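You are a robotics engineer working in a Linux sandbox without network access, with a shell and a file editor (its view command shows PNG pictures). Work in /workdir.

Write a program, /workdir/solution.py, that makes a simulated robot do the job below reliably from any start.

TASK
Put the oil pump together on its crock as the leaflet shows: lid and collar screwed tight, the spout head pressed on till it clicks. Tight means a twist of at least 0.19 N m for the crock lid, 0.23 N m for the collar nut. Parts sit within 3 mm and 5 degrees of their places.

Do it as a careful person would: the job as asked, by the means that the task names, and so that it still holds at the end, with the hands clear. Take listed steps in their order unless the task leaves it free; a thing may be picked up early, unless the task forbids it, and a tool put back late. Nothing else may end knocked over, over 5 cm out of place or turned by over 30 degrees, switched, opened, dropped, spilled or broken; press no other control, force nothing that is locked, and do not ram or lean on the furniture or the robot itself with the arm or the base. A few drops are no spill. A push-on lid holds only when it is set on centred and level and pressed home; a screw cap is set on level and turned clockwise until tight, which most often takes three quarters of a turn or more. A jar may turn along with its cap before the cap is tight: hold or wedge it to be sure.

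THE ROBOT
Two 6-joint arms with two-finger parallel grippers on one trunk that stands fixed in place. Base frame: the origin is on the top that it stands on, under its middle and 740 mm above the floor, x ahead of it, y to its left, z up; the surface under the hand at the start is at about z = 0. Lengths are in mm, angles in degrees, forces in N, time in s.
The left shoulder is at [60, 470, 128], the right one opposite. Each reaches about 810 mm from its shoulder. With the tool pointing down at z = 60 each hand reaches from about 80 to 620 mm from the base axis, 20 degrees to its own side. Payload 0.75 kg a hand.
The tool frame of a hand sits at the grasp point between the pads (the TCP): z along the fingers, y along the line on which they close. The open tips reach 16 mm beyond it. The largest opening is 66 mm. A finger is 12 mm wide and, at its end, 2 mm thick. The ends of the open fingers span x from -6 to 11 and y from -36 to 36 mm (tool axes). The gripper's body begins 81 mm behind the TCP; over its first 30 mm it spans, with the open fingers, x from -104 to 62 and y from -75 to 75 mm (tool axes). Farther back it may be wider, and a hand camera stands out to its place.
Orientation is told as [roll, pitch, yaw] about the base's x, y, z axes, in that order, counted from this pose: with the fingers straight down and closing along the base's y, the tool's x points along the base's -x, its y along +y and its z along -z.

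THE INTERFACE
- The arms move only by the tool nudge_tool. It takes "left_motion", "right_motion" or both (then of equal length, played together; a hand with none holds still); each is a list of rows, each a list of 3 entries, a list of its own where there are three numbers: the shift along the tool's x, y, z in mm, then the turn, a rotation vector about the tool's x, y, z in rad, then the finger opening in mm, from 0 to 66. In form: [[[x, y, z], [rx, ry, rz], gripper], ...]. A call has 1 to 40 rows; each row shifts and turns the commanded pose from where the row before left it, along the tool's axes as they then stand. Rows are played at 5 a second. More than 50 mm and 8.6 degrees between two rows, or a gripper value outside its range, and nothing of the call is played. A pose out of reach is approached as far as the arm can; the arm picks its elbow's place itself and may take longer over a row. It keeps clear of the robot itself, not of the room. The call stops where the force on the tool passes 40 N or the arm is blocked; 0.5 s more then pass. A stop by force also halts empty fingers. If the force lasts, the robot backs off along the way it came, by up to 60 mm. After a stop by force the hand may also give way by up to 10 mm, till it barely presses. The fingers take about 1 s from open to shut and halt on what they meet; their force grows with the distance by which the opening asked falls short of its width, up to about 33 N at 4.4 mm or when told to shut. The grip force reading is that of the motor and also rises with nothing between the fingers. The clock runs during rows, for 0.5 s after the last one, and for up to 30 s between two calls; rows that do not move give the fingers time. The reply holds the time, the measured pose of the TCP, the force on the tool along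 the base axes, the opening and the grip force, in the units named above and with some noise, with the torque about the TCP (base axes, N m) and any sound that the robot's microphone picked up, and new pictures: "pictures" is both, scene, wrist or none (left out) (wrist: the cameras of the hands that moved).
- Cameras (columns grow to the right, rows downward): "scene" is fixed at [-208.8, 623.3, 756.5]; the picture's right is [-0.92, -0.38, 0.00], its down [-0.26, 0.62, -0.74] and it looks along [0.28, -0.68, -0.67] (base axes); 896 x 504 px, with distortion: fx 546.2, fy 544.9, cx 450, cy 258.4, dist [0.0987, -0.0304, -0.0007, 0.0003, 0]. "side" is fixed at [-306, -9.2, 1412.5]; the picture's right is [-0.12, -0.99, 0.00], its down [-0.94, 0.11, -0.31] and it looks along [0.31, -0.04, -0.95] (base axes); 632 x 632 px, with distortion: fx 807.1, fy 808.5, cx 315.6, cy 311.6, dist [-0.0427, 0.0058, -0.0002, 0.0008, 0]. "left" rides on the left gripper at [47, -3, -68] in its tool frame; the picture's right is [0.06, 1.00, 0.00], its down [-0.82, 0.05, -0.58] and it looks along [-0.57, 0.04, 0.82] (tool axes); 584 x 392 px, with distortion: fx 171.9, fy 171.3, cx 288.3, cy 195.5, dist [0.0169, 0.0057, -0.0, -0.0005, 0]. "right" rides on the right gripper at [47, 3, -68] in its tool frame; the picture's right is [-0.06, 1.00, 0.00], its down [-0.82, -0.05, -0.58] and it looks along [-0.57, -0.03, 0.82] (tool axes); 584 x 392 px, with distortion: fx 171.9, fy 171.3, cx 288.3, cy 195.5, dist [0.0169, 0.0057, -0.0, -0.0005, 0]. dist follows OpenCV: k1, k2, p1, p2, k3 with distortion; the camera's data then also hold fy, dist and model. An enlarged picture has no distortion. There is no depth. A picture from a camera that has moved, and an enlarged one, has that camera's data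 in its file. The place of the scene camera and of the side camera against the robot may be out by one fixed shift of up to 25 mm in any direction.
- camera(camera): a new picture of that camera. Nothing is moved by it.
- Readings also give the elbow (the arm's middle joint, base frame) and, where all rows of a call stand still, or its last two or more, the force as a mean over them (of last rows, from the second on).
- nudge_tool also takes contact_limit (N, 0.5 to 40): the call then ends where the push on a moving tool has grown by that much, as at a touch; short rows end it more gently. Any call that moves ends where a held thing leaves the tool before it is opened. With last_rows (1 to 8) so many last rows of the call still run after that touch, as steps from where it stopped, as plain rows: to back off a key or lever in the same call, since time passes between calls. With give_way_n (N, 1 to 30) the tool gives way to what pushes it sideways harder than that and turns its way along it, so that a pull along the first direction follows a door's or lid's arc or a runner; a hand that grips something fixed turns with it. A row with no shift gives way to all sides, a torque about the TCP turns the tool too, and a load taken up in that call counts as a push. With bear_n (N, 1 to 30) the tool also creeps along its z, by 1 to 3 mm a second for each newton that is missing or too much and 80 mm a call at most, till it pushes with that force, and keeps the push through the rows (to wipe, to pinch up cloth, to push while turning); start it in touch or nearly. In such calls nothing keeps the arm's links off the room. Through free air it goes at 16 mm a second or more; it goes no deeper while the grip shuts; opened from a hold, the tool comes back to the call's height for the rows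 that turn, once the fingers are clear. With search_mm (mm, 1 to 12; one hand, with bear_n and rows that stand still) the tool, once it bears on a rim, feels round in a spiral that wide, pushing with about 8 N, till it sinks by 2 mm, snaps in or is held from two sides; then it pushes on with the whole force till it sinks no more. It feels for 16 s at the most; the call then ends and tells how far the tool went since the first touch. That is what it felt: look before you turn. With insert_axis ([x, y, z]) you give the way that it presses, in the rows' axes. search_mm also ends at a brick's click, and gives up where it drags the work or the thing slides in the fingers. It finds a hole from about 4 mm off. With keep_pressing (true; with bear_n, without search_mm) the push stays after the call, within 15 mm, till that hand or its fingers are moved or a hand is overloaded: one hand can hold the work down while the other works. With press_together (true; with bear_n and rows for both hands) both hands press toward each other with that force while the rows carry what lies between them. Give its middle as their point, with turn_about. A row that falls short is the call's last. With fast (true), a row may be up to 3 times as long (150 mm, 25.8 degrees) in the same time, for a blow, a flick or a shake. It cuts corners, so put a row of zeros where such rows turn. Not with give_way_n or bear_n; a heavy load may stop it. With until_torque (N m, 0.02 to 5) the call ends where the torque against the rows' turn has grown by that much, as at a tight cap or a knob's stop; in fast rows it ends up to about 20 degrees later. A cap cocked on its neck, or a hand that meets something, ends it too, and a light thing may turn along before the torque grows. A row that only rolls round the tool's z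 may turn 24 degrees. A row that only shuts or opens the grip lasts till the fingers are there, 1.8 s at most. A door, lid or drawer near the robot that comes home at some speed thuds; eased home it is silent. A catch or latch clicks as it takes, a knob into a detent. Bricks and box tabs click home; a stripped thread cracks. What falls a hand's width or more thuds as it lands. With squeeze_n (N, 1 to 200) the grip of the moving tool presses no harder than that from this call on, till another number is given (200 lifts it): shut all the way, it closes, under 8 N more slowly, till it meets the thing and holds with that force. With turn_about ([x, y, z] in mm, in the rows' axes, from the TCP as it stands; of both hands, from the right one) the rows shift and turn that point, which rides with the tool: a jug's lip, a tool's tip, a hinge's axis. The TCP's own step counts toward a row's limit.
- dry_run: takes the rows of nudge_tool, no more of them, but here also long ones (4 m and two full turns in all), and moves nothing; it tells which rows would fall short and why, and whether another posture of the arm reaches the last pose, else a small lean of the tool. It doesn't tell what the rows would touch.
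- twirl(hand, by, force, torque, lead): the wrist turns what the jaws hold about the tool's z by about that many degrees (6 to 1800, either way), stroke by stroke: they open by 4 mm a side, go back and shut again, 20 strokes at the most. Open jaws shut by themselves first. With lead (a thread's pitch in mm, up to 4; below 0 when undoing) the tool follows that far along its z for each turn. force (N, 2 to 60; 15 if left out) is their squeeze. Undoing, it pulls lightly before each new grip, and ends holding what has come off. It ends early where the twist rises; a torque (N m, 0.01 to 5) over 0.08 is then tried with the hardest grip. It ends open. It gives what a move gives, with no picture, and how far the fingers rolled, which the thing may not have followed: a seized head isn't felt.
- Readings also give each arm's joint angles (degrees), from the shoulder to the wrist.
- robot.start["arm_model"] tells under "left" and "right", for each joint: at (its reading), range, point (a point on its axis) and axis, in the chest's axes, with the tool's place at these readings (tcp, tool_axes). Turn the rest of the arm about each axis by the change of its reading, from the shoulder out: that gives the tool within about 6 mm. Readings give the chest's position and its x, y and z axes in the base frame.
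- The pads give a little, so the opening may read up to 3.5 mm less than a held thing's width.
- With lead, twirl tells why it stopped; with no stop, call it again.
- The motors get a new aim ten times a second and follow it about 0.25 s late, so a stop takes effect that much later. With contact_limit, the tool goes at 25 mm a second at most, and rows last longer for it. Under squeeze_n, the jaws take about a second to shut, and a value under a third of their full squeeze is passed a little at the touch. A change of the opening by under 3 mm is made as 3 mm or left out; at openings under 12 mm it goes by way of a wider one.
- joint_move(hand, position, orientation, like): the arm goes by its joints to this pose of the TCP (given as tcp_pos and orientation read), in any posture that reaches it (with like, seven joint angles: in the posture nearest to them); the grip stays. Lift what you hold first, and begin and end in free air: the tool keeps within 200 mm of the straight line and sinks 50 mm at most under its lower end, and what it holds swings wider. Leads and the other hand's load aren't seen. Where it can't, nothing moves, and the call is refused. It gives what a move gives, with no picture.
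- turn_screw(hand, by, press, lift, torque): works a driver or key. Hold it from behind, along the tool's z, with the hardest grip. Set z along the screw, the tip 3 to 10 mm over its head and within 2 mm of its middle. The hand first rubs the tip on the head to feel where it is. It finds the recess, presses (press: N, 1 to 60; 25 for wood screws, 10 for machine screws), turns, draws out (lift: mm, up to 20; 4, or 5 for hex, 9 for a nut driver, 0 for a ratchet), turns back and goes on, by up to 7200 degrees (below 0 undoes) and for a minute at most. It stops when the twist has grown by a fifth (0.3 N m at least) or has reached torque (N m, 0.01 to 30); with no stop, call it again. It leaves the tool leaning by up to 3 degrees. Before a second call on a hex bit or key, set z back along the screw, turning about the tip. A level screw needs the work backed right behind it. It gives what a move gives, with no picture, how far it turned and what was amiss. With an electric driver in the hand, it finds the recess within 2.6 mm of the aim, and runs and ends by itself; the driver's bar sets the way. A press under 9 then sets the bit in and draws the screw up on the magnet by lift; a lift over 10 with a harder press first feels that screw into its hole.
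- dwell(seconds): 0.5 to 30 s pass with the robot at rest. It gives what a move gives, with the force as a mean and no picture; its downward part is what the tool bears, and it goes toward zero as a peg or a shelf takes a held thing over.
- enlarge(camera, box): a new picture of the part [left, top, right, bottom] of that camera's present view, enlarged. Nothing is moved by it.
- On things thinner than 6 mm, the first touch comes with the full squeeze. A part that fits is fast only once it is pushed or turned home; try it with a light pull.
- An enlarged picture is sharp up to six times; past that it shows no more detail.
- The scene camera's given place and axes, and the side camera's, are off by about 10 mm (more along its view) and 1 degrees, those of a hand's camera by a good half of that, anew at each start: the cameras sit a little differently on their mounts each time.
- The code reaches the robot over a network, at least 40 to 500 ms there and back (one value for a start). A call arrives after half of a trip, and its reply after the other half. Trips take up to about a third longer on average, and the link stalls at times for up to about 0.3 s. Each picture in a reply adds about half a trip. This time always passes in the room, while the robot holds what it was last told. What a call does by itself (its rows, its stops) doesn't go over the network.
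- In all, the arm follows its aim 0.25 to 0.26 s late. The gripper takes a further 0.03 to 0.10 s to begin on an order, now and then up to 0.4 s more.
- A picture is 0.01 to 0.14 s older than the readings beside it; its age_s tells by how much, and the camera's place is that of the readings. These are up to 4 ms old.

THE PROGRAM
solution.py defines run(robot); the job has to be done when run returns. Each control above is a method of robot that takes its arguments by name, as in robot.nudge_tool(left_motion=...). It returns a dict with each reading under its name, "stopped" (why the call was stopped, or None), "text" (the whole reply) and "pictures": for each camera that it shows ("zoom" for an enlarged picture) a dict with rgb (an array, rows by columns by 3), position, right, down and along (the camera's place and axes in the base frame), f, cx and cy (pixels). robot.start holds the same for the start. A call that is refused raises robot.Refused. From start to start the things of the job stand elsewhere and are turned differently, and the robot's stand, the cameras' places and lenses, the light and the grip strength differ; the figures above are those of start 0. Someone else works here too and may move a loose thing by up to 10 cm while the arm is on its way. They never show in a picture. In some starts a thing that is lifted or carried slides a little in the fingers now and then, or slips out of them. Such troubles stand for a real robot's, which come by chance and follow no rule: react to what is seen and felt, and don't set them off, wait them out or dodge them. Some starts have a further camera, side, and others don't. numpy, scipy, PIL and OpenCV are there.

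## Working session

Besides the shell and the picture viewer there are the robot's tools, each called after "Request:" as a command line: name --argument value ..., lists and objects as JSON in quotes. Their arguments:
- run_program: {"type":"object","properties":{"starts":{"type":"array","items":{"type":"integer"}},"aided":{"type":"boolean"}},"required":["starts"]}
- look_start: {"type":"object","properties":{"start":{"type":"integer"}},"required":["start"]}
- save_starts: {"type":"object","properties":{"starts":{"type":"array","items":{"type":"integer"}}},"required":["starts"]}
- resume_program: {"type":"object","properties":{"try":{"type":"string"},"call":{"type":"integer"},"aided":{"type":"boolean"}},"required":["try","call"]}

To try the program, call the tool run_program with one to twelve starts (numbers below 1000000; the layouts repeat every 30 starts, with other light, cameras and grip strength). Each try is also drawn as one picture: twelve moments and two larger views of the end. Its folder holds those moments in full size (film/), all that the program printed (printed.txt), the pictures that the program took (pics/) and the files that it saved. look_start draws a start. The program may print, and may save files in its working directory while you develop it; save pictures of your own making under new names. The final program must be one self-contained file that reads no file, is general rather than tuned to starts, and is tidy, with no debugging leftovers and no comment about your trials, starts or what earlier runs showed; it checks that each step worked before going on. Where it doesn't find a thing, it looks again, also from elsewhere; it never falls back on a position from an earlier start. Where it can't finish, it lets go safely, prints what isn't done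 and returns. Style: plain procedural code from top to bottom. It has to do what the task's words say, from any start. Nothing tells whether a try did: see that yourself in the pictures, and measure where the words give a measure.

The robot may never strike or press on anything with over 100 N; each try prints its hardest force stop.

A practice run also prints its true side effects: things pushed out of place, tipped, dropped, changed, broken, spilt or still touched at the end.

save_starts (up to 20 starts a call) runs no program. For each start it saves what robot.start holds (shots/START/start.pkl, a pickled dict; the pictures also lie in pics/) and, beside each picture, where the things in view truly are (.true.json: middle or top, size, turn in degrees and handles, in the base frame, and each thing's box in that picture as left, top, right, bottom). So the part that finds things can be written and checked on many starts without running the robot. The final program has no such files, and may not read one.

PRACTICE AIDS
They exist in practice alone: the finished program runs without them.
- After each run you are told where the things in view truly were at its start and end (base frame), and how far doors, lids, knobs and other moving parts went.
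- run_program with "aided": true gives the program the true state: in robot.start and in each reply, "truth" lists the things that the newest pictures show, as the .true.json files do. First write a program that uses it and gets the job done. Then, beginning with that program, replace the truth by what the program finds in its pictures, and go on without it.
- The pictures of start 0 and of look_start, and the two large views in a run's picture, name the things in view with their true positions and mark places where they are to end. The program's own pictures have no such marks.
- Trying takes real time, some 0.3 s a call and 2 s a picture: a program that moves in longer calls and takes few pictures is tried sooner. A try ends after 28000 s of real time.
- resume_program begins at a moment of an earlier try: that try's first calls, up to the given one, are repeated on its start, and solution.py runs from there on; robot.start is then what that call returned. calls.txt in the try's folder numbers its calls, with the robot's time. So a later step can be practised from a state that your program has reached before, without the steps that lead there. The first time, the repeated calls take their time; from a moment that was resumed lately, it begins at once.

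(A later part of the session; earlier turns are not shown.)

```bash
cd /workdir && cat src/f_look.py src/g_plan.py src/h_job.py
```

```text
# ---------------------------------------------------------------- looking

SURVEY = [((260, 180, 300), (0, 0, -45)), ((190, 260, 290), (0, 0, 0)), ((250, 370, 300), (0, 0, -60)),
          ((170, 330, 270), (0, 0, -90)), ((120, 220, 260), (0, 0, -150)), ((40, 230, 300), (0, 0, -100)),
          ((60, 190, 310), (0, 0, -20)), ((160, 220, 250), (25, 0, -45)), ((170, 170, 250), (0, -20, 0)),
          ((170, 200, 250), (0, 0, -90)), ((170, 200, 250), (0, 20, -60))]
WIDE = (120, 0, 464, 230)


def look(world, arm, box):
    reply = world["robot"].enlarge(camera=arm["name"], box=[int(round(edge)) for edge in box])
    return make_view(reply["pictures"]["zoom"], arm)


def look_at(world, arm, points):
    """An enlarged picture from a hand's camera that holds these points of the room."""
    lens = arm["lens"]
    pixels = project(lens, carry(inverse(true_tool(arm) @ camera_on_tool(arm)), points))
    low, high = np.clip([pixels.min(0), pixels.max(0)], 0, lens["size"])
    size = lens["size"] * np.clip(((high - low) / lens["size"]).max(), 1 / 6, 1)
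    corner = np.clip((low + high - size) / 2, 0, lens["size"] - size)
    return look(world, arm, np.r_[corner, corner + size])


def survey(world):
    """Takes both hands over their sides of the table; returns the pictures."""
    arms, views = world["arms"].values(), []
    for arm in arms:
        arm["grip"] = 66
    play(world, {arm["name"]: rows_through(arm, [mirrored(arm, (260, 200, 290), (0, 0, 0))]) for arm in arms})
    for position, angles in SURVEY:
        play(world, {arm["name"]: rows_through(arm, [mirrored(arm, position, angles)]) + pause(arm, 2) for arm in arms})
        views += [look(world, arm, WIDE) for arm in arms]
    return views


def go_over(world, arm, point, height, roll=0, short=0):
    """Takes the open hand over a point, as near to that height as it reaches and short of it by so much."""
    park(world, world["arms"][OTHER[arm["name"]]])
    out = heading(outward(arm, point))
    if np.hypot(*(point - world["things"]["crock"][:3, 3])[:2]) < 140:
        height = max(height, tallest(world) + 55)
    distance = np.clip((point - arm["shoulder"]) @ out - short, 190, 525)
    tool = tool_down(arm["shoulder"] * [1, 1, 0] + distance * out + height * UP, bearing(out) + roll)
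    arm["grip"] = 66
    travel(world, arm, shifted(tool, min(ceiling(arm, tool) - height, 0) * UP))


def look_around(world, arm, point):
    """Wide pictures of a place on the table from three sides."""
    views = []
    for roll, short in ((0, 90), (70, 50), (-70, 50)):
        go_over(world, arm, point, 290, roll, short)
        views.append(look(world, arm, WIDE))
    return views


def confirm(world, arm, name, pose):
    """Looks closely at where a thing is thought to be; notes its pose if it is there."""
    view, reaches = look_at(world, arm, around(name, pose, 15)), [8, 6, 4, 3, 2, 1, 0.7]
    slid = refit([view], [(name, pose)], frame(pose[:3, 3]), [0.01] * 3 + [5, 5, 1], [8, 6, 4, 2])[0] @ pose
    fits = [fit_resting(world, [view], name, slid, [2, 1, 0.7]), fit_resting(world, [view], name, pose, reaches)]
    if name in ("collar", "spout") or (name in ("barrel", "rod") and is_lying(pose)):
        score, turned = fit_resting(world, [view], name, pose @ end_for_end(name), reaches)
        fits.append((score - 0.1, turned))
    score, pose = max(fits, key=lambda fit: fit[0] - abs(sunk(world, name, fit[1])) / 100)
    sure = score > (0.5 if name == "ball" else 0.62)
    if sure:
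        world["things"][name] = pose
    return sure


def arm_for(world, name, point):
    """The arm that works on a thing at this place."""
    usual = world["arms"]["right" if name in ON_GREEN else "left"]
    return usual if point[1] * usual["side"] > -130 else world["arms"][OTHER[usual["name"]]]


def guesses(world, name, near):
    """Poses that a thing may have, from ever wider searches."""
    if name in world["things"]:
        yield world["things"][name]
    yield from search(world, look_around(world, arm_for(world, name, near), near), name, near, 180, {})[:3]
    for arm in world["arms"].values():
        park(world, arm)
    views = survey(world)
    for hand in sorted(SIDE, key=lambda hand: -SIDE[hand] * near[1]):
        yield from search(world, views_of(views, hand), name, np.array([200, 260 * SIDE[hand], 0]), 320, {})[:3]


def find(world, name):
    """Finds a loose thing; gives the arm whose hand is now over it."""
    near = world["last seen"][name]
    if near[2] > 90:
        world["things"].pop(name, None)
    for pose in guesses(world, name, near):
        arm = arm_for(world, name, pose[:3, 3])
        go_over(world, arm, centre_of(name, pose), 210)
        if confirm(world, arm, name, pose):
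            world["last seen"][name] = centre_of(name, world["things"][name])
            return arm
        world["things"].pop(name, None)
    raise Mishap(f"the {name} is nowhere to be seen")


# ---------------------------------------------------------------- planning

# How a part may be pinched: at which height of its axis, how far beyond the TCP, its width there and a price.
PINCHES = {"lid": [(28.5, 8, 54, 0), (28.5, 11, 54, 3)],
           "collar": [(13, 8, 50.4, 0), (14, 11, 50.4, 3)],
           "barrel": [(116, 5, 40, 0), (94, 6, 31.2, 2), (82, 6, 31.2, 4), (94, 12, 31.2, 6), (65, 12, 31.2, 14),
                      (35, 12, 31.2, 25)],
           "ball": [(9, 10, 18, 0), (9, 13, 18, 3)],
           "spring": [(44, 8, 23, 0), (44, 11, 23, 1), (46, 13, 23, 4), (30, 12, 23, 12)],
           "rod": [(82, 8, 12, 0), (82, 13, 12, 3), (60, 13, 12, 12)],
           "spout": [(24.5, 4, 44, 0), (24.5, 11, 44, 4), (7, 11, 35.4, 10)]}
BODY = np.array([(x, y, -81) for x in range(-44, 39, 20) for y in range(-75, 76, 25)]
                + [(x, y, z) for x in np.linspace(-104, 62, 8) for y in (-27, 27) for z in (-88, -169)]
                + [(62, y, -62) for y in (-21, 21)]
                + [50 * heading(degrees) + z * UP for degrees in range(0, 360, 45) for z in (-130, -220)])
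HOPELESS = 200


def finger_points(opening):
    """Points on the edges of both fingers, in the tool's frame."""
    edges = np.vstack([FINGER[:4] + share * (FINGER[4:] - FINGER[:4]) for share in (0, 0.1, 0.2, 0.35, 0.5, 0.75, 1)])
    one = np.vstack([edges, (edges[::2] + edges[1::2]) / 2]) + [0, opening / 2, 0]
    return np.vstack([one, one * [1, -1, 1]])


def crowding(things, tools, points, wanted):
    """For each tool pose, a price for these points of the hand having less than the wanted room."""
    points = np.einsum("nij,kj->nki", tools[:, :3, :3], points) + tools[:, None, :3, 3]
    gaps = [points[..., 2], off_robot(points, 12)] + [off_thing(points, name, pose) for name, pose in things.items()]
    lacking = np.maximum(1 - np.min(gaps, 2) / wanted, 0)
    return (10 * lacking ** 2 + HOPELESS * (lacking > 1)).sum(0)


def strain(arm, tool):
    """A price for the arm's posture at this pose of the tool."""
    joints = reading_for(arm, tool)
    spare = arm["links"][:2].sum() - np.linalg.norm(tool[:3, 3] - arm["links"][2] * tool[:3, 2] - arm["shoulder"])
    if spare < 4 or np.min([joints - arm["limits"][:, 0], arm["limits"][:, 1] - joints]) < 6:
        return HOPELESS
    excess = np.maximum([(joints[2] - 145) / 5, (40 - joints[4]) / 10, (25 - spare) / 10], 0)
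    return (joints[3] / 60) ** 2 + (joints[5] / 150) ** 2 + excess @ excess


def can_reach(world, arm, tool):
    """Asks the robot whether it would come down to this pose, with a little to spare beside its own base."""
    tool = shifted(tool, -4 * heading(outward(arm, tool[:3, 3])))
    rows = rows_through(dict(arm), [shifted(tool, (210 - tool[2, 3]) * UP), backed(tool, 55), tool], 150, 30)
    return arm["name"] + " hand would fall short" not in world["robot"].dry_run(**{arm["name"] + "_motion": rows})


def backed(tool, distance):
    return tool @ frame(-distance * UP)


def beside(name, pose, held):
    """A pose of a held part from which the hand's camera sees past it to where it would be in this pose."""
    camera_side = unit((pose @ inverse(held))[:3, 0] * [1, 1, 0])
    return shifted(pose, 8 * UP - (SHAPES[name]["bounds"][0] + 12) * camera_side)


def others_than(world, name):
    return {other: pose for other, pose in world["things"].items() if other != name}


def plan_entry(world, arm, name, held):
    """How to hold a part just over the opening that it goes into; gives a price and the part's pose."""
    yaws = [SPOUT_YAW] if name == "spout" else ALL_ROUND
    poses = np.array([frame(mouth_for(world, name) + HOVER * UP, turn([0, 0, yaw])) for yaw in yaws])
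    prices = crowding(others_than(world, name), shifted(poses, -15 * UP) @ inverse(held), BODY, 20)
    prices += [sum(strain(arm, at @ inverse(held)) for at in (pose, beside(name, pose, held))) for pose in poses]
    return prices.min(), poses[prices.argmin()]


def free_spot(world, arm):
    """The roomiest place near the middle of the board on an arm's side."""
    name = BOARD_OF[arm["name"]]
    board = world["things"][name]
    spots = carry(board, [(x, y, BOARD_TOP) for x in range(-60, 61, 15) for y in range(-40, 41, 10)])
    room = [off_others(world, spots + 5 * UP, None)]
    room += [np.linalg.norm(spots - carry(board, [x, y, 0]), axis=1) + 30 for x, y, _, _ in SHAPES[name]["holders"]]
    return spots[np.min(room, 0).argmax()]


def rest_options(world, arm, name, grasp, route):
    """The poses in which a held part may be set down on the board, "upright" or "lying", and a price for each."""
    held, others = grasp["held"], others_than(world, name)
    attitude = np.eye(3) if route == "upright" else pointing(held[:3, 2] * held[2, 2] - UP, held[:3, 2]).T @ held[:3, :3]
    poses = np.array([frame(rotation=turn([0, 0, yaw]) @ attitude) @ inverse(middle_of(name)) for yaw in ALL_ROUND])
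    height = -around(name, poses[0])[:, 2].min()
    poses = shifted(poses, free_spot(world, arm) + height * UP)
    tools = poses @ inverse(held)
    prices = crowding(others, shifted(poses, 8 * UP), around(name, TOOL), 8) + crowding(others, tools, BODY, 20)
    prices += crowding(others, tools, finger_points(grasp["opening"]), 3) + [strain(arm, tool) for tool in tools]
    return poses, prices + (route == "lying") * max(height - SHAPES[name]["bounds"][0], 0)


def grasp_options(world, arm, name):
    """The ways to grasp a part, each with a price for how it suits the part, the arm and the room around it."""
    things, options = world["things"], []
    pose = things[name]
    ends = [TOOL, end_for_end(name)] if name == "spring" and is_lying(pose) else [TOOL]
    leans = range(-156, 157, 12) if is_lying(pose) else range(-48, 73, 12)
    ways = [(end, spin, lean) for end in ends for spin in ALL_ROUND for lean in leans
            if (pose @ end @ tool_down(UP, spin, lean))[2, 2] < -0.3]
    leans = np.array([lean for _, _, lean in ways])
    for height, depth, width, price in PINCHES[name]:
        grasps = [tool_down(height * UP, spin, lean) @ frame([-1 if name in TWIST else -3, 0, -depth]) for _, spin, lean in ways]
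        tools = np.array([pose @ end @ grasp for (end, _, _), grasp in zip(ways, grasps)])
        tilts = np.degrees(np.arccos(np.clip(-tools[:, 2, 2], -1, 1)))
        prices = price + (tilts / 30) ** 2 + (leans / np.where(leans > 0, 30, 20)) ** 2 + 10 * tools[:, 2, 1] ** 2
        prices += (4 if name in TWIST else 2) * (leans != 0)
        prices += crowding(things, tools, BODY, 20) + crowding(things, backed(tools, 55), BODY, 20)
        prices += crowding(things, tools, finger_points(width + 2), 3)
        openings = np.minimum([width + 24, width + 12], 66)
        rooms = np.array([extra + sum(crowding(things, backed(tools, back), finger_points(opening), 6) for back in (0, 25))
                          for opening, extra in zip(openings, (0, 2))])
        prices += rooms.min(0)
        for k in np.nonzero(prices < HOPELESS)[0]:
            price = prices[k] + strain(arm, tools[k]) + strain(arm, backed(tools[k], 55))
            price += 4 * sum(np.linalg.norm(step_of(inverse(tool) @ tools[k])) < 25 for tool in world["tried"])
            options.append({"price": price, "tool": tools[k], "held": inverse(grasps[k]), "end": ways[k][0],
                            "height": height, "width": width, "opening": openings[rooms[:, k].argmin()]})
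    return sorted((option for option in options if option["price"] < HOPELESS), key=lambda option: option["price"])


def plan_route(world, arm, name, grasp, detours):
    """Where a part can go from a grasp, and at what price: "straight" to its place, or first onto the board."""
    prices = {"straight": plan_entry(world, arm, name, grasp["held"])[0]}
    for route, extra in (("upright", 15), ("lying", 30 + 20 * detours)):
        if min(prices.values()) > extra and (route == "upright" or is_lying(world["things"][name])):
            prices[route] = extra + rest_options(world, arm, name, grasp, route)[1].min()
    return min((price, route) for route, price in prices.items())


def plan_grasp(world, arm, name, detours):
    """The best grasp that the arm can reach, if there is one."""
    options = grasp_options(world, arm, name)
    for first in range(0, min(len(options), 400), 80):
        batch = options[first:first + 80]
        for option in batch:
            price, option["route"] = plan_route(world, arm, name, option, detours)
            option["price"] += price
        for option in sorted(batch, key=lambda option: option["price"])[:50]:
            if option["price"] < HOPELESS and can_reach(world, arm, option["tool"]):
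                world["tried"].append(option["tool"])
                return option
    return None


def plan_rest(world, arm, name, route):
    """The pose in which to set the held part down, so that it is easily taken up again."""
    choices = []
    for pose, price in list(zip(*rest_options(world, arm, name, arm["load"], route)))[::3 if route == "lying" else 1]:
        if route == "lying" and price < HOPELESS:
            then = dict(world, things=world["things"] | {name: pose})
            price += min([option["price"] + plan_route(then, arm, name, option, 9)[0]
                          for option in grasp_options(then, arm, name)[:20]] + [100])
        choices.append((price, pose))
    price, pose = min(choices, key=lambda choice: choice[0])
    if price > HOPELESS:
        raise Mishap(f"there is no room to set the {name} down")
    return pose


# ---------------------------------------------------------------- handling the parts

def check_grip(arm, name, width):
    if not width - 5 < arm["width"] < width + 1:
        raise Mishap(f"the fingers did not close on the {name}")


def take(world, arm, name, plan):
    """Grasps a part as planned and lifts it a little."""
    things, arm["grip"] = world["things"], plan["opening"]
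    travel(world, arm, backed(plan["tool"], 55))
    if not confirm(world, arm, name, things[name]):
        raise Mishap(f"the {name} is no longer where it was")
    pose = things[name] @ plan["end"]
    tool = pose @ inverse(plan["held"])
    if np.linalg.norm(step_of(inverse(plan["tool"]) @ tool)) > 12:
        raise Mishap(f"the {name} has moved")
    settle(world, arm, backed(tool, 40), TOOL, 3, 6)
    if not (glide(world, arm, backed(tool, 40), backed(tool, 8), TOOL, 6) and glide(world, arm, backed(tool, 8), tool, TOOL, 3)):
        raise Mishap(f"something is in the way of the fingers at the {name}")
    for higher in (0, 2, 4):
        settle(world, arm, backed(tool, higher), TOOL, 1.0, 1.0)
        set_grip(world, arm, 0, SQUEEZE[name])
        if arm["width"] < plan["width"] + 1:
            break
        set_grip(world, arm, plan["opening"])
    check_grip(arm, name, plan["width"])
    held = inverse(true_tool(arm)) @ pose
    held[1, 3] -= carry(held, plan["height"] * UP)[1]
    arm["load"] = {"name": name, "held": held, "width": plan["width"], "opening": plan["opening"], "home": pose}
    del things[name]
    rise(world, arm, 24)


def let_go(world, arm):
    """Opens the fingers and takes them up off the part."""
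    opening = arm["load"]["opening"]
    unload(world, arm)
    set_grip(world, arm, opening)
    rise(world, arm, 30)


def see_load(arm, view):
    """Finds how the held part sits in the fingers, in which it may have slid or swung."""
    name, tool = arm["load"]["name"], true_tool(arm, view["joints"])
    shape, deviations = ("held ball", [0.01] * 3 + [2, 0.1, 2]) if name == "ball" else (name, [1, 4, 2, 2, 0.5, 2])
    fits = []
    for swing, slide in [(0, 0)] + [(swing, slide) for swing in (-20, -10, 0, 10, 20) for slide in (0, 7) if swing or slide]:
        pose = tool @ frame(8 * UP) @ step([0, swing, 0, 0, 0, slide - 8]) @ arm["load"]["held"]
        change, support = refit([view], [(shape, pose)], tool, deviations, [6, 4, 3, 2, 1, 0.5])
        fits.append((support - 0.05 * bool(fits), change @ pose))
        if fits[0][0] > 0.6:
            break
    arm["load"]["held"] = inverse(tool) @ max(fits, key=lambda fit: fit[0])[1]


def put_down(world, arm, pose):
    """Sets the held part down in this pose and takes the hand away."""
    load = arm["load"]
    travel(world, arm, shifted(pose, 40 * UP) @ inverse(load["held"]))
    see_load(arm, look_at(world, arm, around(load["name"], load_pose(arm), 10)))
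    settle(world, arm, shifted(pose, 30 * UP), load["held"], 2, 4)
    if glide(world, arm, shifted(pose, 30 * UP), shifted(pose, 6 * UP), load["held"], 6):
        glide(world, arm, shifted(pose, 6 * UP), shifted(pose, -4 * UP), load["held"], 2)
    let_go(world, arm)


def fetch(world, name):
    """Gets a part into a hand in a way that suits its place, by way of the board if need be; gives the arm."""
    for detours in range(4):
        arm = find(world, name)
        plan = plan_grasp(world, arm, name, detours)
        if plan is None:
            park(world, arm)
            arm = world["arms"][OTHER[arm["name"]]]
            plan = plan_grasp(world, arm, name, detours)
        if plan is None:
            raise Mishap(f"there is no room to grasp the {name}")
        take(world, arm, name, plan)
        if plan["route"] == "straight":
            return arm
        put_down(world, arm, plan_rest(world, arm, name, plan["route"]))
    raise Mishap(f"the {name} can't be held as its place needs")
```

```bash
cd /workdir && cat src/i_stack.py src/j_build.py; cat build.py ed.py pics.py bore.py ex.py t11.py
```

```text
# ---------------------------------------------------------------- watching the stack of parts on the crock

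def mouth_for(world, name):
    """The middle of the top of what a part goes into or over."""
    return top_of(STEPS[name][1], world["things"][STEPS[name][1]])


def on_axis(world, height):
    """The point of the crock's axis at this height above its foot."""
    return world["things"]["crock"][:3, 3] + height * UP


def seat_of(world, name):
    return frame(on_axis(world, STEPS[name][0]), turn([0, 0, SPOUT_YAW]))


def showing(world, but=None):
    """The things of the stack that can be seen, with their poses."""
    return [(name, world["things"][name]) for name in world["stack"] if name not in (*INSIDE, but)]


def move_stack(world, change):
    for name in world["stack"]:
        world["things"][name] = change @ world["things"][name]


def fit_stack(world, view, reaches, hiders=(), toppings=((),)):
    """Moves the stack to where a view shows it, with the best suited of these further parts; tells whether it does."""
    fits = [refit([view], [*showing(world), *topping], world["things"]["crock"], [0.01] * 3 + [reaches[0]] * 2 + [2],
                  reaches, hiders) for topping in toppings]
    change, support = max(fits, key=lambda fit: fit[1])
    if support > 0.45:
        move_stack(world, change)
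        world["last seen"]["crock"] = on_axis(world, 0)
    return support > 0.45


def see_stack(world, arm, newcomer=None):
    """Finds the stack with an empty hand; gives the picture. A newcomer is a part that may be on top of it."""
    things, before = world["things"], world["last seen"]["crock"]
    for guess in guesses(world, "lid" if "lid" in world["stack"] else "crock", before):
        move_stack(world, frame((guess[:3, 3] - on_axis(world, 0)) * [1, 1, 0]))
        toppings = [[(newcomer, shifted(seat_of(world, newcomer), over * UP))] for over in (0, 8) if newcomer]
        go_over(world, arm, on_axis(world, 0), 215, short=20)
        view = look_at(world, arm, np.vstack([around(*thing, 12) for thing in sum(toppings, showing(world))]))
        if fit_stack(world, view, [12, 10, 8, 6, 4, 2, 1], (), [(), *toppings]):
            world["stack seen by"] = arm["name"]
            return view
        move_stack(world, frame(before - things["crock"][:3, 3]))
    raise Mishap("the crock is nowhere to be seen")


def sign_in_barrel(world, arm, name):
    """Looks straight down the barrel; tells how clearly a part shows there, with 1 as the mark.

    The ball is light within a dark rim, where the empty seat is dark; the spring's top turn glints."""
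    barrel = world["things"]["barrel"]
    over = top_of("barrel", barrel) + 65 * UP
    tool = tool_down(over, outward(arm, over) + 90 * arm["side"]) @ frame(arm["mount"][:3, 3] * [-1, -1, 0])
    travel(world, arm, tool)
    settle(world, arm, tool, TOOL, 2, 6)
    view = look_at(world, arm, around("barrel", barrel, 6))
    change, _ = refit([view], [("barrel", barrel)], barrel, [0.01] * 3 + [3, 3, 1], [4, 3, 2, 1], showing(world, "barrel"))
    height, radii = (12, np.arange(1, 13, 0.5)) if name == "ball" else (74, np.arange(7, 14, 0.25))
    rings = [[radius * heading(degrees) + height * UP for degrees in ALL_ROUND] for radius in radii]
    light = mean_over([view], "log", carry(change @ barrel, rings)).mean(-1)
    if name == "ball":
        return (np.median(light[:7]) - np.percentile(light[12:], 10)) / 0.4
    return np.percentile((light[5:-5] - np.maximum(light[:-10], light[10:])).max(0), 75) / 0.3


def turned_to_tube(view, pose):
    """The pose of an upright spout head, turned to where the view shows its red tube."""
    ways = np.array([heading(degrees) for degrees in range(0, 360, 2)])
    spokes = pose[:3, 3] + 26 * UP + ways[:, None] * np.arange(34, 68, 3)[:, None]
    return frame(pose[:3, 3], turn([0, 0, bearing(mean_over([view], "red", spokes).mean(1) ** 4 @ ways)]))


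def is_on_stack(world, arm, name):
    """Looks whether a part is on the stack, at its seat or above it; if so, notes its pose."""
    things, stack = world["things"], world["stack"]
    if name in stack:
        stack.remove(name)
    view = see_stack(world, arm, None if name in INSIDE else name)
    pose = seat_of(world, name)
    if name in INSIDE:
        there = sign_in_barrel(world, arm, name) > 1
    else:
        pose = turned_to_tube(view, pose) if name == "spout" else pose
        poses = [shifted(pose, height * UP) for height in (0, 4, 8, max(things[name][2, 3] - pose[2, 3], 12))]
        fits = [(*refit([view], [(name, pose)], pose, [2, 2, 4, 1, 1, 4], [4, 3, 2, 1, 0.5], showing(world)), pose)
                for pose in poses]
        change, support, pose = max(fits, key=lambda fit: fit[1] + 0.05 * (fit[2] is poses[0]))
        pose, there = change @ pose, support > 0.42
        if there:
            fit_stack(world, view, [2, 1], [(name, pose)])
    if there:
        things[name] = pose
        stack.append(name)
    return there


def off_seat(world, name):
    """How far a part of the stack is from its seat: a turn and a shift."""
    seat, pose = seat_of(world, name), world["things"][name]
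    return np.r_[turn_of(turn_onto(UP, pose[:3, 2]))[:2], wrap(bearing(pose[:3, 0]) - SPOUT_YAW) * (name == "spout"),
                 (pose - seat)[:3, 3]]


def is_home(world, name):
    error = off_seat(world, name)
    height = 1.5 if name == "spout" and not world["clicked"] else 7 if name == "rod" else 3.5
    return np.abs(error[:3]).max() < 4 and abs(error[5]) < height


# ---------------------------------------------------------------- setting parts on and making them fast

def aim(world, arm, name):
    """Brings the held part just over its opening, by looking at both together; gives its pose there."""
    load, things, base = arm["load"], world["things"], STEPS[name][1]
    price, goal = plan_entry(world, arm, name, load["held"])
    if price > HOPELESS:
        raise Mishap(f"the {name} sits badly in the fingers")
    travel(world, arm, shifted(beside(name, goal, load["held"]), 10 * UP) @ inverse(load["held"]))
    for first in (True, False, False, False):
        settle(world, arm, beside(name, goal, load["held"]) if first else goal, load["held"], 3 if first else 1, 3)
        view = look_at(world, arm, np.vstack([around(name, load_pose(arm), 6), around(*showing(world)[-1], 6)]))
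        before = load["held"]
        see_load(arm, view)
        hiders = [(name, load_pose(arm))]
        if first and not fit_stack(world, view, [5, 4, 3, 2, 1], hiders):
            world["stack seen by"] = None
            raise Mishap("the crock is not where it was")
        if first or name in ON_GREEN:
            deviations = [1.5, 1.5, 0.01, 0.5, 0.5, 1] if base == "rod" else [0.01] * 3 + [1, 1, 0.5]
            things[base] = refit([view], [(base, things[base])], things[base], deviations, [3, 2, 1, 0.5],
                                 hiders + showing(world, base))[0] @ things[base]
        goal = frame(mouth_for(world, name) + HOVER * UP, goal[:3, :3])
        if not first and np.linalg.norm((load["held"] - before)[:3, 3]) < 1.5:
            break
    settle(world, arm, goal, load["held"], 0.5, 2)
    return goal


def lowest_pose(world, arm, name, goal):
    """The lowest pose on the crock's axis to which a held part can go with the fingers clear of the stack."""
    fingers = np.vstack([finger_points(arm["load"]["width"]), finger_points(arm["load"]["opening"])])
    for height in range(STEPS[name][0] + 4, 220):
        pose = frame(on_axis(world, height), goal[:3, :3])
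        points = carry(pose @ inverse(arm["load"]["held"]), fingers)
        if min(off_thing(points, *thing).min() for thing in showing(world)) > 4:
            break
    return pose


def insert(world, arm, name):
    """Lowers the held part into or over its opening as far as it goes; where it catches, aims anew."""
    for aside in ((0, 0), (0, 0), (1.2, 0), (-1.2, 0), (0, 1.2), (0, -1.2)):
        goal = shifted(aim(world, arm, name), [*aside, 0])
        lowest, held = lowest_pose(world, arm, name, goal), arm["load"]["held"]
        entered = shifted(goal, max(lowest[2, 3] - goal[2, 3], -HOVER - (28 if name == "collar" else 8)) * UP)
        if glide(world, arm, goal, entered, held, 2.5) and entered[2, 3] > lowest[2, 3] + 1:
            glide(world, arm, entered, lowest, held, 3 if name in TWIST else 5)
        if mouth_for(world, name)[2] - load_pose(arm)[2, 3] > STEPS[name][2]:
            return
        print(f"The {name} caught on its way in; aiming again.")
        rise(world, arm, goal[2, 3] + 8 - load_pose(arm)[2, 3])
    raise Mishap(f"the {name} does not go in")


def grip_pose(name, position, yaw):
    """The tool's pose for holding an upright part from straight above."""
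    height, depth, _, _ = PINCHES[name][0]
    return tool_down(position + (height + depth) * UP, yaw)


def regrip(world, arm, name, tool, clear):
    """Takes hold of a part of the stack, coming down to this pose of the tool from so far above it."""
    move(world, arm, backed(tool, clear + 4))
    settle(world, arm, backed(tool, clear), TOOL, 1.5, 3)
    glide(world, arm, backed(tool, clear), tool, TOOL, 3)
    settle(world, arm, tool, TOOL, 0.6, 1.2)
    set_grip(world, arm, 0, SQUEEZE[name])
    check_grip(arm, name, PINCHES[name][0][2])


def bear_down(world, arm, force, count):
    play(world, {arm["name"]: pause(arm, count)}, bear_n=force, insert_axis=(-true_tool(arm)[2, :3]).tolist())


def ease_off(world, arm, height):
    """Ends a push: takes the force off, opens the fingers and lifts the hand."""
    bear_down(world, arm, 1, 8)
    set_grip(world, arm, 66)
    lift_off(world, arm, height)


def screw(world, arm, degrees, **options):
    """Rolls the hand clockwise while it presses down; gives the twist against it and whether it was stopped."""
    count = int(np.ceil(degrees / 4))
    rows = [row(step([0, 0, degrees / count, 0, 0, 0]), 0)] * count
    reply = play(world, {arm["name"]: rows + pause(arm, 1)}, **options)
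    return -np.array(reply[arm["name"] + "_torque"]) @ true_tool(arm)[:3, 2], reply["stopped"]


def stroke_left(arm):
    return 168 + arm["side"] * arm["joints"][5]


def tighten(world, arm, wanted):
    """Turns on in small steps, bearing down hard enough to keep the crock still; tells whether the twist came."""
    twists = [0.0]
    while len(twists) < 16 and stroke_left(arm) > 3:
        twists.append(screw(world, arm, np.clip((wanted - twists[-1]) / 0.07, 1.5, 4), bear_n=16)[0])
        if twists[-1] >= wanted:
            return True
        if len(twists) > 5 and twists[-1] < twists[-5] + 0.03:
            break
    return False


def screw_on(world, arm, name):
    """Screws a part that sits on its thread until it is tight, gripping anew whenever the wrist is wound up."""
    over, drags, clear = off_seat(world, name)[5], [0.06], 30
    for _ in range(9):
        position = on_axis(world, STEPS[name][0] + max(over, 0))
        tool = grip_pose(name, position, outward(arm, position) + 160)
        regrip(world, arm, name, tool, clear)
        tight, clear, stroke = False, 6, stroke_left(arm)
        while not tight and stroke_left(arm) > 20 and true_tool(arm)[2, 3] > tool[2, 3] - 4:
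            twist, stopped = screw(world, arm, min(stroke_left(arm) - 12, 156), bear_n=5, until_torque=0.1)
            if not stopped:
                drags.append(twist)
            elif true_tool(arm)[2, 3] > tool[2, 3] - 7:
                tight = tighten(world, arm, np.clip(np.median(drags), 0.03, 0.12) + max(TWIST.values()) + 0.07)
        over -= PITCH[name] * (stroke - stroke_left(arm)) / 360
        ease_off(world, arm, 35 if tight else 10)
        if tight:
            return
    raise Mishap(f"the {name} does not get tight")


def press_on(world, arm, name):
    """Presses the gripped part straight down and lets go: the spout head ever harder till it clicks, others lightly."""
    for force in range(8, 27, 3) if name == "spout" else (4, 6):
        if not world["clicked"]:
            bear_down(world, arm, force, 10)
    ease_off(world, arm, 35)


def set_straight(world, arm, name):
    """Takes hold of a part that sits badly on the stack and sets it straight."""
    pose = world["things"][name]
    yaw = SPOUT_YAW if name == "spout" else bearing(pose[:3, 0])
    grip = min((grip_pose(name, np.zeros(3), spin) for spin in (0, 180)), key=lambda grip: strain(arm, pose @ grip))
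    regrip(world, arm, name, pose @ grip, 30)
    straight = frame(np.r_[on_axis(world, 0)[:2], pose[2, 3]], turn([0, 0, yaw]))
    held = inverse(true_tool(arm)) @ pose
    if abs(wrap(yaw - bearing(pose[:3, 0]))) > 10:
        move(world, arm, straight @ inverse(held))
    settle(world, arm, straight, held, 0.7, 2)


# ---------------------------------------------------------------- the job

def explore(world):
    """Calibrates the arms and makes a first map of the table."""
    views = survey(world)
    calibrate(world, views)
    balance_colours(world, views)
    things = world["things"]
    middle = (things["blue"][:3, 3] + things["green"][:3, 3]) / 2
    things["leaflet"] = search(world, views, "leaflet", middle + [170, 0, 0], 200, {})[0]
    things["crock"] = search(world, views, "crock", middle, 200, {})[0]
    for hand, names in (("left", ON_BLUE), ("right", ON_GREEN)):
        maps = {}
        for name in names:
            things[name] = search(world, views_of(views, hand), name, things[BOARD_OF[hand]][:3, 3], 260, maps)[0]
    world["last seen"] = {name: centre_of(name, things[name]) for name in STEPS} | {"crock": middle * [1, 1, 0]}


def mount(world, name):
    """Does one step of the leaflet, or what is left of it."""
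    arm = arm_for(world, name, world["last seen"][name])
    at_stack = np.hypot(*(world["last seen"][name] - world["last seen"]["crock"])[:2]) < 50
    if not (at_stack and name in world["things"] and is_on_stack(world, arm, name)):
        if world["stack seen by"] != arm["name"]:
            see_stack(world, arm)
        arm = fetch(world, name)
        world["clicked"] = False
        insert(world, arm, name)
        if name == "spout":
            press_on(world, arm, unload(world, arm))
        else:
            let_go(world, arm)
        if not is_on_stack(world, arm, name):
            raise Mishap(f"the {name} did not stay where it was put")
    if name in TWIST or not is_home(world, name):
        if name in TWIST:
            screw_on(world, arm, name)
        else:
            set_straight(world, arm, name)
            press_on(world, arm, name)
        if not (is_on_stack(world, arm, name) and is_home(world, name)):
            raise Mishap(f"the {name} does not sit right")
    world["things"][name] = seat_of(world, name)


def back_off(world):
    """Gets both hands empty and clear of things."""
    for arm in world["arms"].values():
        if arm["load"]:
            rise(world, arm, 30)
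            put_down(world, arm, arm["load"]["home"])
        elif arm["grip"] < 66 or true_tool(arm)[2, 3] < 230:
            set_grip(world, arm, min(max(arm["grip"], arm["width"] + 16), 66))
            lift_off(world, arm, 35)


def retire(world):
    for arm in world["arms"].values():
        if arm["load"]:
            raise Mishap(f"the {arm['load']['name']} is still in the hand")
        park(world, arm)


def persist(world, task, *arguments):
    """Tries a task a few times, backing off after each mishap; tells whether it worked."""
    for count in range(6):
        try:
            if count:
                back_off(world)
            task(world, *arguments)
            return True
        except (Mishap, world["robot"].Refused) as mishap:
            print(f"Mishap: {mishap}.")
    return False


def new_world(robot):
    return {"robot": robot, "arms": {hand: make_arm(robot.start, hand) for hand in SIDE}, "things": {}, "last seen": {},
            "stack": ["crock"], "stack seen by": None, "tried": [], "clicked": False}


def run(robot):
    world, to_do = new_world(robot), list(STEPS)
    if persist(world, explore):
        while to_do and persist(world, mount, to_do[0]):
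            to_do.pop(0)
    persist(world, retire)
    print("Not done: " + ", ".join(to_do) + "." if to_do else "The pump is put together.")
import glob
open('/workdir/lib.py','w').write(''.join(open(f).read() for f in sorted(glob.glob('/workdir/src/*.py'))))
import glob
def sub(old,new,count=1):
    hits=[f for f in sorted(glob.glob('/workdir/src/*.py')) if old in open(f).read()]
    assert len(hits)==1,(len(hits),old[:70])
    s=open(hits[0]).read(); assert s.count(old)==count,(s.count(old),old[:70])
    open(hits[0],'w').write(s.replace(old,new))
import sys,cv2
from mont import mont
ims=[]; run=None
for a in sys.argv[2:]:
    if '_' in a: run=a; continue
    ims.append(cv2.resize(cv2.imread('runs/%s/s/%04d.jpg'%(run,int(a))),(584,392)))
c=int(sys.argv[1]); mont(ims,c,'v/a.png',min(584,1760//c))
import sys,pickle,glob
from dev import *
def load(p):
    v,rgb,things,stack=pickle.load(open(p,'rb')); v=dict(v,log=np.log(rgb.astype(np.float32)+15),maps={}); return v,rgb,things,stack
if __name__=='__main__':
    ims=[]
    for run in sys.argv[1:]:
        for p in sorted(glob.glob(f'runs/{run}/views/*.pkl')):
            v,rgb,things,stack=load(p)
            if 'barrel' in stack and 'rod' not in stack:
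                B=things['barrel']; eye=eye_pose(v)
                if np.linalg.norm((eye[:3,3]-B[:3,3])[:2])>22: continue
                u=project(v,carry(inverse(eye),carry(B,[[0,0,120]])))[0].astype(int)
                c=cv2.getRectSubPix(rgb,(150,150),tuple(map(float,u)))[...,::-1].copy()
                cv2.putText(c,p[-8:-4]+' '+stack[-1],(2,12),0,.4,(0,0,255),1); ims.append(cv2.resize(c,None,fx=2.2,fy=2.2)); print(p,stack[-1],eye[:3,3]-B[:3,3])
    while len(ims)%3: ims.append(ims[0]*0)
    cv2.imwrite('v/a.png',np.vstack([np.hstack(ims[i:i+3]) for i in range(0,len(ims),3)]))
# offline explore from the saved survey of a run
from bore import *
import resource
def world_of(run):
    V=[]; arms={}
    for p in sorted(glob.glob(f'runs/{run}/views/*.pkl'))[:22]:
        v=load(p)[0]; v['arm']=arms.setdefault(v['arm']['name'],v['arm']); V.append(v)
    w={'robot':None,'arms':{h:arms[h] for h in SIDE},'things':{},'last seen':{},'stack':['crock'],'tried':[]}
    return w,V
def truth(s):
    import json; T={}
    for f in glob.glob(f'shots/{s}/pics/*.true.json')+glob.glob(f'shots/{s}/*.true.json'):
        d=json.load(open(f))
        for t in (d if isinstance(d,list) else d.get('things',d.get('truth',[]))): T[NAMES.get(t['name'],t['name'])]=t
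    return T
if __name__=='__main__':
  for run in sys.argv[1:]:
    w,V=world_of(run); box=[V]; lib.survey=lambda w:box.pop(); del V; t=time.time(); lib.explore(w); T=truth(int(run.split('start')[1])%30)
    out=[]
    for n in ['crock',*STEPS]:
        p=w['things'][n]; c=centre_of(n,p) if n!='spout' else carry(p,[30,0,16]); out.append('%s %.0f/%.0f'%(n,np.linalg.norm((c-T[n]['centre'])[:2]),angle(p[:3,2],UP)-T[n]['tilt']*(n!='ball')))
    print(run,'%.0fs %d MB'%(time.time()-t,resource.getrusage(0).ru_maxrss/1024),' '.join(out),flush=True)
from bore import *
import re
for run in sys.argv[1:]:
    for l in open(f'runs/{run}/trace.txt'):
        m=re.match(r'\[(\d+)\]   score (lid|collar) 1 ',l)
        if not m: continue
        v,rgb,things,stack=load(f'runs/{run}/views/{int(m[1]):04d}.pkl'); n=m[2]
        w={'things':things,'stack':stack}; P=things[n]
        F=[fit_resting(w,[v],n,P,r) for r in ([8,6,4,3,2,1,.7],[4,3,2,1,.7],[2,2,1,1,.7])]
        c,s=refit([v],[(n,P)],P,[.01]*3+[5,5,1],[8,6,4,2]); F.append(fit_resting(w,[v],n,c@P,[2,1,.7]))
        if n=='collar': F.append(fit_resting(w,[v],n,P@end_for_end(n),[8,6,4,3,2,1,.7]))
        print(run,m[1],n,' | '.join('%.2f t%2.0f s%4.1f'%(s,angle(p[:3,2],UP),sunk(w,n,p)) for s,p in F))
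```

```bash
cd /workdir && grep -n "score spring\|=====\|EXC" runs/032_start4/trace.txt | head -80; grep -n "score spring\|=====\|EXC" runs/032_start17/trace.txt | head -120
```

```text
3:[34] ===== lid
89:[147] ===== barrel
133:[215] ===== ball
172:[261] ===== spring
175:[263]   score spring 1 0.61 [  34.1 -139.9   11.3] tilt 90 sunk 0.2
177:[263]   score spring 1 0.58 [  34.1 -139.6   11.4] tilt 90 sunk 0.1
178:[269]   score spring 3 0.65 [  16.2 -144.    -0. ] tilt 0 sunk -1.0
179:[269]   score spring 3 0.62 [  -1.8 -140.4   -0. ] tilt 0 sunk -1.0
180:[269]   score spring 3 0.78 [  32.1 -139.9   11.5] tilt 90 sunk -0.0
181:[269]   score spring 3 0.46 [ -70.5 -280.    11.4] tilt 90 sunk 0.1
184:[271]   score spring 1 0.59 [  34.4 -139.4   11.3] tilt 90 sunk 0.2
186:[271]   score spring 1 0.57 [  34.4 -139.2   11.3] tilt 90 sunk 0.2
189:[273]   score spring 1 0.69 [  17.2 -144.1   -0. ] tilt 0 sunk -1.0
191:[273]   score spring 1 0.69 [  17.2 -144.1   -0.1] tilt 0 sunk -0.9
195:[276]   score spring 1 0.51 [  16.5 -144.     0. ] tilt 0 sunk -1.0
197:[276]   score spring 1 0.53 [  16.4 -145.8   -0. ] tilt 0 sunk -1.0
198:[276]   EXC Mishap('the spring is no longer where it was')
204:[278] ===== spring
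207:[280]   score spring 1 0.62 [  17.5 -142.3   -0. ] tilt 0 sunk -1.0
209:[280]   score spring 1 0.62 [  17.5 -141.9    0. ] tilt 0 sunk -1.0
213:[283]   score spring 1 0.49 [  17.  -143.3   -0. ] tilt 0 sunk -1.0
215:[283]   score spring 1 0.54 [  16.2 -145.3    0. ] tilt 0 sunk -1.0
216:[283]   EXC Mishap('the spring is no longer where it was')
222:[285] ===== spring
225:[287]   score spring 1 0.64 [  18.  -140.1   -0. ] tilt 0 sunk -1.0
227:[287]   score spring 1 0.64 [  18. -140.   -0.] tilt 0 sunk -1.0
231:[290]   score spring 1 0.55 [  16.7 -138.    -0. ] tilt 0 sunk -1.0
233:[290]   score spring 1 0.55 [  16.8 -137.9    0. ] tilt 0 sunk -1.0
234:[290]   EXC Mishap('the spring is no longer where it was')
240:[292] ===== spring
243:[294]   score spring 1 0.62 [  17.6 -139.1    0. ] tilt 0 sunk -1.0
245:[294]   score spring 1 0.62 [  17.6 -139.1    0. ] tilt 0 sunk -1.0
249:[297]   score spring 1 0.60 [  12.7 -141.2   -0. ] tilt 0 sunk -1.0
251:[297]   score spring 1 0.64 [  12.4 -141.7    0.1] tilt 0 sunk -1.1
257:[309]   EXC Mishap('the fingers did not close on the spring')
263:[311] ===== spring
266:[313]   score spring 1 0.59 [  12.2 -139.7   -0. ] tilt 0 sunk -1.0
268:[313]   score spring 1 0.58 [  12.1 -139.9   -0. ] tilt 0 sunk -1.0
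269:[319]   score spring 3 0.67 [  -1.8 -142.7   -0. ] tilt 0 sunk -1.0
270:[319]   score spring 3 0.64 [  16.9 -144.    -0. ] tilt 0 sunk -1.0
271:[319]   score spring 3 0.72 [  32.9 -140.5   11.5] tilt 90 sunk -0.0
272:[319]   score spring 3 0.53 [ -70.  -280.9   11.4] tilt 90 sunk 0.1
275:[321]   score spring 1 0.59 [  34.4 -139.5   11.3] tilt 90 sunk 0.2
277:[321]   score spring 1 0.59 [  34.4 -139.5   11.3] tilt 90 sunk 0.2
280:[323]   score spring 1 0.64 [  -2.  -139.6    0. ] tilt 0 sunk -1.0
282:[323]   score spring 1 0.56 [  -2.2 -142.2    0. ] tilt 0 sunk -1.0
286:[326]   score spring 1 0.47 [  -0.9 -134.7   -0. ] tilt 0 sunk -1.0
288:[326]   score spring 1 0.66 [   3.6 -137.4    0. ] tilt 0 sunk -1.0
294:[339]   EXC Mishap('the fingers did not close on the spring')
300:[341] ===== spring
303:[343]   score spring 1 0.51 [   2.4 -137.    -0. ] tilt 0 sunk -1.0
305:[343]   score spring 1 0.52 [   2.4 -137.2   -0. ] tilt 0 sunk -1.0
306:[349]   score spring 3 0.58 [  -2.5 -139.7   -0. ] tilt 0 sunk -1.0
307:[349]   score spring 3 0.63 [  15.6 -143.5    0. ] tilt 0 sunk -1.0
308:[349]   score spring 3 0.76 [  32.1 -140.4   11.5] tilt 90 sunk -0.0
309:[349]   score spring 3 0.49 [ -68.8 -184.2   11.4] tilt 90 sunk 0.1
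312:[351]   score spring 1 0.60 [  34.1 -139.4   11.3] tilt 90 sunk 0.2
314:[351]   score spring 1 0.61 [  34.1 -139.4   11.3] tilt 90 sunk 0.2
317:[353]   score spring 1 0.69 [  17.  -144.2   -0. ] tilt 0 sunk -1.0
319:[353]   score spring 1 0.68 [  17.  -144.2   -0. ] tilt 0 sunk -1.0
323:[356]   score spring 1 0.50 [  12.3 -139.9   -0.1] tilt 0 sunk -0.9
325:[356]   score spring 1 0.57 [  10.8 -140.4   -0.1] tilt 0 sunk -0.9
326:[356]   EXC Mishap('the spring is no longer where it was')
3:[34] ===== lid
92:[149] ===== barrel
118:[176]   EXC Mishap('the crock is not where it was')
138:[199] ===== barrel
224:[339]   EXC Mishap('the barrel does not go in')
235:[363] ===== barrel
282:[433] ===== ball
321:[482] ===== spring
324:[484]   score spring 1 0.49 [ 295.3 -153.5   11.4] tilt 90 sunk 0.1
326:[484]   score spring 1 0.52 [ 295.1 -153.6   11.5] tilt 90 sunk -0.0
327:[490]   score spring 3 0.48 [ 234.3 -207.4    8. ] tilt 0 sunk 9.0
328:[490]   score spring 3 0.57 [ 135. -284.    8.] tilt 0 sunk 6.4
329:[490]   score spring 3 0.69 [ 296.5 -160.1   11.5] tilt 90 sunk 0.0
330:[490]   score spring 3 0.61 [ 306.2 -138.    11.5] tilt 90 sunk 0.0
333:[492]   score spring 1 0.57 [ 297.2 -157.6   11.4] tilt 90 sunk 0.1
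335:[492]   score spring 1 0.52 [ 297.6 -158.6   11.3] tilt 90 sunk 0.2
338:[494]   score spring 1 0.46 [ 304.9 -136.2   11.5] tilt 90 sunk -0.0
340:[494]   score spring 1 0.44 [ 305.4 -136.3   11.6] tilt 90 sunk -0.1
343:[496]   score spring 1 0.11 [ 131.5 -280.8    8. ] tilt 0 sunk 7.8
345:[496]   score spring 1 0.11 [ 131.5 -280.8    8. ] tilt 0 sunk 7.8
348:[534]   score spring 1 0.59 [ 296.6 -157.6   11.4] tilt 90 sunk 0.1
350:[534]   score spring 1 0.55 [ 295.8 -156.9   11.4] tilt 90 sunk 0.1
353:[536]   score spring 1 0.55 [ 316.9 -122.5   11.5] tilt 90 sunk -0.0
355:[536]   score spring 1 0.55 [ 316.9 -122.5   11.5] tilt 90 sunk -0.0
358:[538]   score spring 1 0.40 [ 226.6 -214.6    8.1] tilt 0 sunk 8.9
360:[538]   score spring 1 0.40 [ 227.3 -214.     8.1] tilt 0 sunk 8.9
363:[541]   score spring 1 0.25 [235.3 307.    8. ] tilt 0 sunk -1.0
365:[541]   score spring 1 0.25 [235.4 307.    8. ] tilt 0 sunk -1.0
368:[543]   score spring 1 0.01 [260.2 566.4  -0. ] tilt 0 sunk -1.0
370:[543]   score spring 1 0.01 [260.2 566.8  -0. ] tilt 0 sunk -1.0
373:[545]   score spring 1 0.28 [312.  223.1  11.5] tilt 90 sunk 0.0
375:[545]   score spring 1 0.28 [311.9 221.6  11.5] tilt 90 sunk -0.0
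376:[545]   EXC Mishap('the spring is nowhere to be seen')
382:[547] ===== spring
383:[554]   score spring 3 0.56 [ 137.6 -283.7    8. ] tilt 0 sunk 3.9
384:[554]   score spring 3 0.48 [ 233.  -204.6    8. ] tilt 0 sunk 9.0
385:[554]   score spring 3 0.51 [ 303.7 -147.3   11.5] tilt 90 sunk -0.0
386:[554]   score spring 3 0.41 [ 272.6 -218.5   19.5] tilt 90 sunk 0.0
389:[556]   score spring 1 0.45 [ 303.7 -146.5   11.5] tilt 90 sunk -0.0
391:[556]   score spring 1 0.43 [ 303.7 -146.6   11.5] tilt 90 sunk -0.0
394:[558]   score spring 1 0.09 [ 136.  -283.6    8. ] tilt 0 sunk 5.3
396:[558]   score spring 1 0.09 [ 136.1 -283.7    8. ] tilt 0 sunk 5.2
399:[560]   score spring 1 0.39 [ 226.1 -211.     8. ] tilt 0 sunk 9.0
401:[560]   score spring 1 0.41 [ 226.  -211.5    8. ] tilt 0 sunk 9.0
404:[598]   score spring 1 0.48 [ 312.7 -124.8   11.5] tilt 90 sunk 0.0
406:[598]   score spring 1 0.48 [ 312.7 -124.8   11.5] tilt 90 sunk 0.0
409:[600]   score spring 1 0.48 [ 295.6 -153.5   11.6] tilt 90 sunk -0.1
411:[600]   score spring 1 0.48 [ 295.5 -151.3   11.5] tilt 90 sunk 0.0
414:[602]   score spring 1 0.41 [ 226.7 -215.8    8. ] tilt 0 sunk 9.0
416:[602]   score spring 1 0.39 [ 227.  -214.7    8.1] tilt 0 sunk 8.9
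419:[605]   score spring 1 0.28 [237.1 308.4   8. ] tilt 0 sunk -1.0
421:[605]   score spring 1 0.23 [237.3 307.2   8. ] tilt 0 sunk -1.0
424:[607]   score spring 1 0.01 [266.6 570.2   0. ] tilt 0 sunk -1.0
426:[607]   score spring 1 0.01 [266.5 569.9   0. ] tilt 0 sunk -1.0
429:[609]   score spring 1 0.29 [311.9 209.3  11.5] tilt 90 sunk 0.0
431:[609]   score spring 1 0.29 [311.9 209.9  11.5] tilt 90 sunk -0.0
432:[609]   EXC Mishap('the spring is nowhere to be seen')
438:[611] ===== spring
439:[618]   score spring 3 0.59 [ 136.2 -283.1    8. ] tilt 0 sunk 4.9
440:[618]   score spring 3 0.44 [ 233.9 -207.     8. ] tilt 0 sunk 9.0
441:[618]   score spring 3 0.64 [ 302.6 -147.    11.5] tilt 90 sunk 0.0
442:[618]   score spring 3 0.59 [ 316.  -125.3   11.5] tilt 90 sunk -0.0
445:[620]   score spring 1 0.56 [ 301.8 -146.2   11.4] tilt 90 sunk 0.1
447:[620]   score spring 1 0.53 [ 300.  -143.5   11.6] tilt 90 sunk -0.1
450:[622]   score spring 1 0.47 [ 316.5 -124.1   11.4] tilt 90 sunk 0.1
452:[622]   score spring 1 0.47 [ 313.  -124.9   11.5] tilt 90 sunk 0.0
455:[624]   score spring 1 0.09 [ 130.8 -280.7    8. ] tilt 0 sunk 8.3
457:[624]   score spring 1 0.10 [ 130.9 -281.1    8. ] tilt 0 sunk 8.4
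460:[662]   score spring 1 0.56 [ 317.1 -122.3   11.5] tilt 90 sunk -0.0
462:[662]   score spring 1 0.56 [ 317.1 -122.2   11.5] tilt 90 sunk -0.0
465:[664]   score spring 1 0.42 [ 294.1 -152.7   11.5] tilt 90 sunk 0.0
467:[664]   score spring 1 0.47 [ 295.  -153.9   11.4] tilt 90 sunk 0.1
470:[666]   score spring 1 0.38 [ 226.3 -215.3    8. ] tilt 0 sunk 9.0
472:[666]   score spring 1 0.38 [ 226.3 -215.3    8. ] tilt 0 sunk 9.0
475:[669]   score spring 1 0.23 [236.2 307.2   8. ] tilt 0 sunk -1.0
477:[669]   score spring 1 0.23 [237.3 307.2   8. ] tilt 0 sunk -1.0
480:[671]   score spring 1 0.01 [260.2 566.2   0. ] tilt 0 sunk -1.0
482:[671]   score spring 1 0.01 [260.2 566.2  -0. ] tilt 0 sunk -1.0
485:[673]   score spring 1 0.28 [311.9 213.4  11.5] tilt 90 sunk 0.0
487:[673]   score spring 1 0.28 [311.9 214.2  11.5] tilt 90 sunk -0.0
488:[673]   EXC Mishap('the spring is nowhere to be seen')
494:[675] ===== spring
495:[682]   score spring 3 0.57 [ 135.4 -283.6    8. ] tilt 0 sunk 5.8
496:[682]   score spring 3 0.48 [ 234.9 -207.6    8. ] tilt 0 sunk 9.0
497:[682]   score spring 3 0.62 [ 296.4 -159.9   11.5] tilt 90 sunk 0.0
498:[682]   score spring 3 0.66 [ 306.8 -139.7   11.5] tilt 90 sunk -0.0
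501:[684]   score spring 1 0.37 [ 305.  -138.9   11.5] tilt 90 sunk 0.0
503:[684]   score spring 1 0.41 [ 308.1 -140.6   11.5] tilt 90 sunk 0.0
506:[686]   score spring 1 0.52 [ 296.7 -158.1   11.2] tilt 90 sunk 0.3
508:[686]   score spring 1 0.59 [ 296.5 -158.4   11.3] tilt 90 sunk 0.2
511:[688]   score spring 1 0.12 [ 133.  -284.7    8. ] tilt 0 sunk 8.4
513:[688]   score spring 1 0.12 [ 133.  -284.7    8. ] tilt 0 sunk 8.4
516:[726]   score spring 1 0.51 [ 296.1 -154.5   11.4] tilt 90 sunk 0.1
518:[726]   score spring 1 0.48 [ 294.3 -152.7   11.6] tilt 90 sunk -0.1
521:[728]   score spring 1 0.48 [ 314.6 -120.1   11.5] tilt 90 sunk -0.0
523:[728]   score spring 1 0.48 [ 314.2 -119.8   11.5] tilt 90 sunk 0.0
526:[730]   score spring 1 0.42 [ 226.8 -215.4    8. ] tilt 0 sunk 9.0
528:[730]   score spring 1 0.37 [ 227.  -214.4    8.1] tilt 0 sunk 8.9
531:[733]   score spring 1 0.22 [236.3 306.9   8. ] tilt 0 sunk -1.0
533:[733]   score spring 1 0.23 [237.6 307.    8. ] tilt 0 sunk -1.0
536:[735]   score spring 1 0.01 [261.8 568.6  -0. ] tilt 0 sunk -1.0
538:[735]   score spring 1 0.01 [266.1 570.9  -0. ] tilt 0 sunk -1.0
541:[737]   score spring 1 0.28 [311.9 220.8  11.5] tilt 90 sunk -0.0
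543:[737]   score spring 1 0.28 [311.9 216.7  11.5] tilt 90 sunk 0.0
544:[737]   EXC Mishap('the spring is nowhere to be seen')
550:[739] ===== spring
551:[746]   score spring 3 0.54 [ 133.5 -279.5    8. ] tilt 0 sunk 5.4
552:[746]   score spring 3 0.44 [ 233.7 -206.9    8. ] tilt 0 sunk 9.0
553:[746]   score spring 3 0.62 [ 304.4 -141.5   11.5] tilt 90 sunk 0.0
554:[746]   score spring 3 0.61 [ 296.5 -160.1   11.5] tilt 90 sunk -0.0
557:[748]   score spring 1 0.51 [ 304.9 -142.4   11.5] tilt 90 sunk 0.0
559:[748]   score spring 1 0.54 [ 305.  -142.2   11.5] tilt 90 sunk 0.0
562:[750]   score spring 1 0.52 [ 296.8 -158.1   11.3] tilt 90 sunk 0.2
564:[750]   score spring 1 0.53 [ 295.2 -156.3   11.6] tilt 90 sunk -0.1
567:[752]   score spring 1 0.08 [ 132.9 -280.7    8. ] tilt 0 sunk 6.5
569:[752]   score spring 1 0.08 [ 133.2 -281.4    8. ] tilt 0 sunk 6.6
572:[790]   score spring 1 0.54 [ 317.  -122.5   11.5] tilt 90 sunk 0.0
574:[790]   score spring 1 0.54 [ 317.  -122.5   11.5] tilt 90 sunk 0.0
577:[792]   score spring 1 0.44 [ 293.6 -152.8   11.5] tilt 90 sunk -0.0
579:[792]   score spring 1 0.48 [ 294.7 -153.6   11.5] tilt 90 sunk 0.0
```

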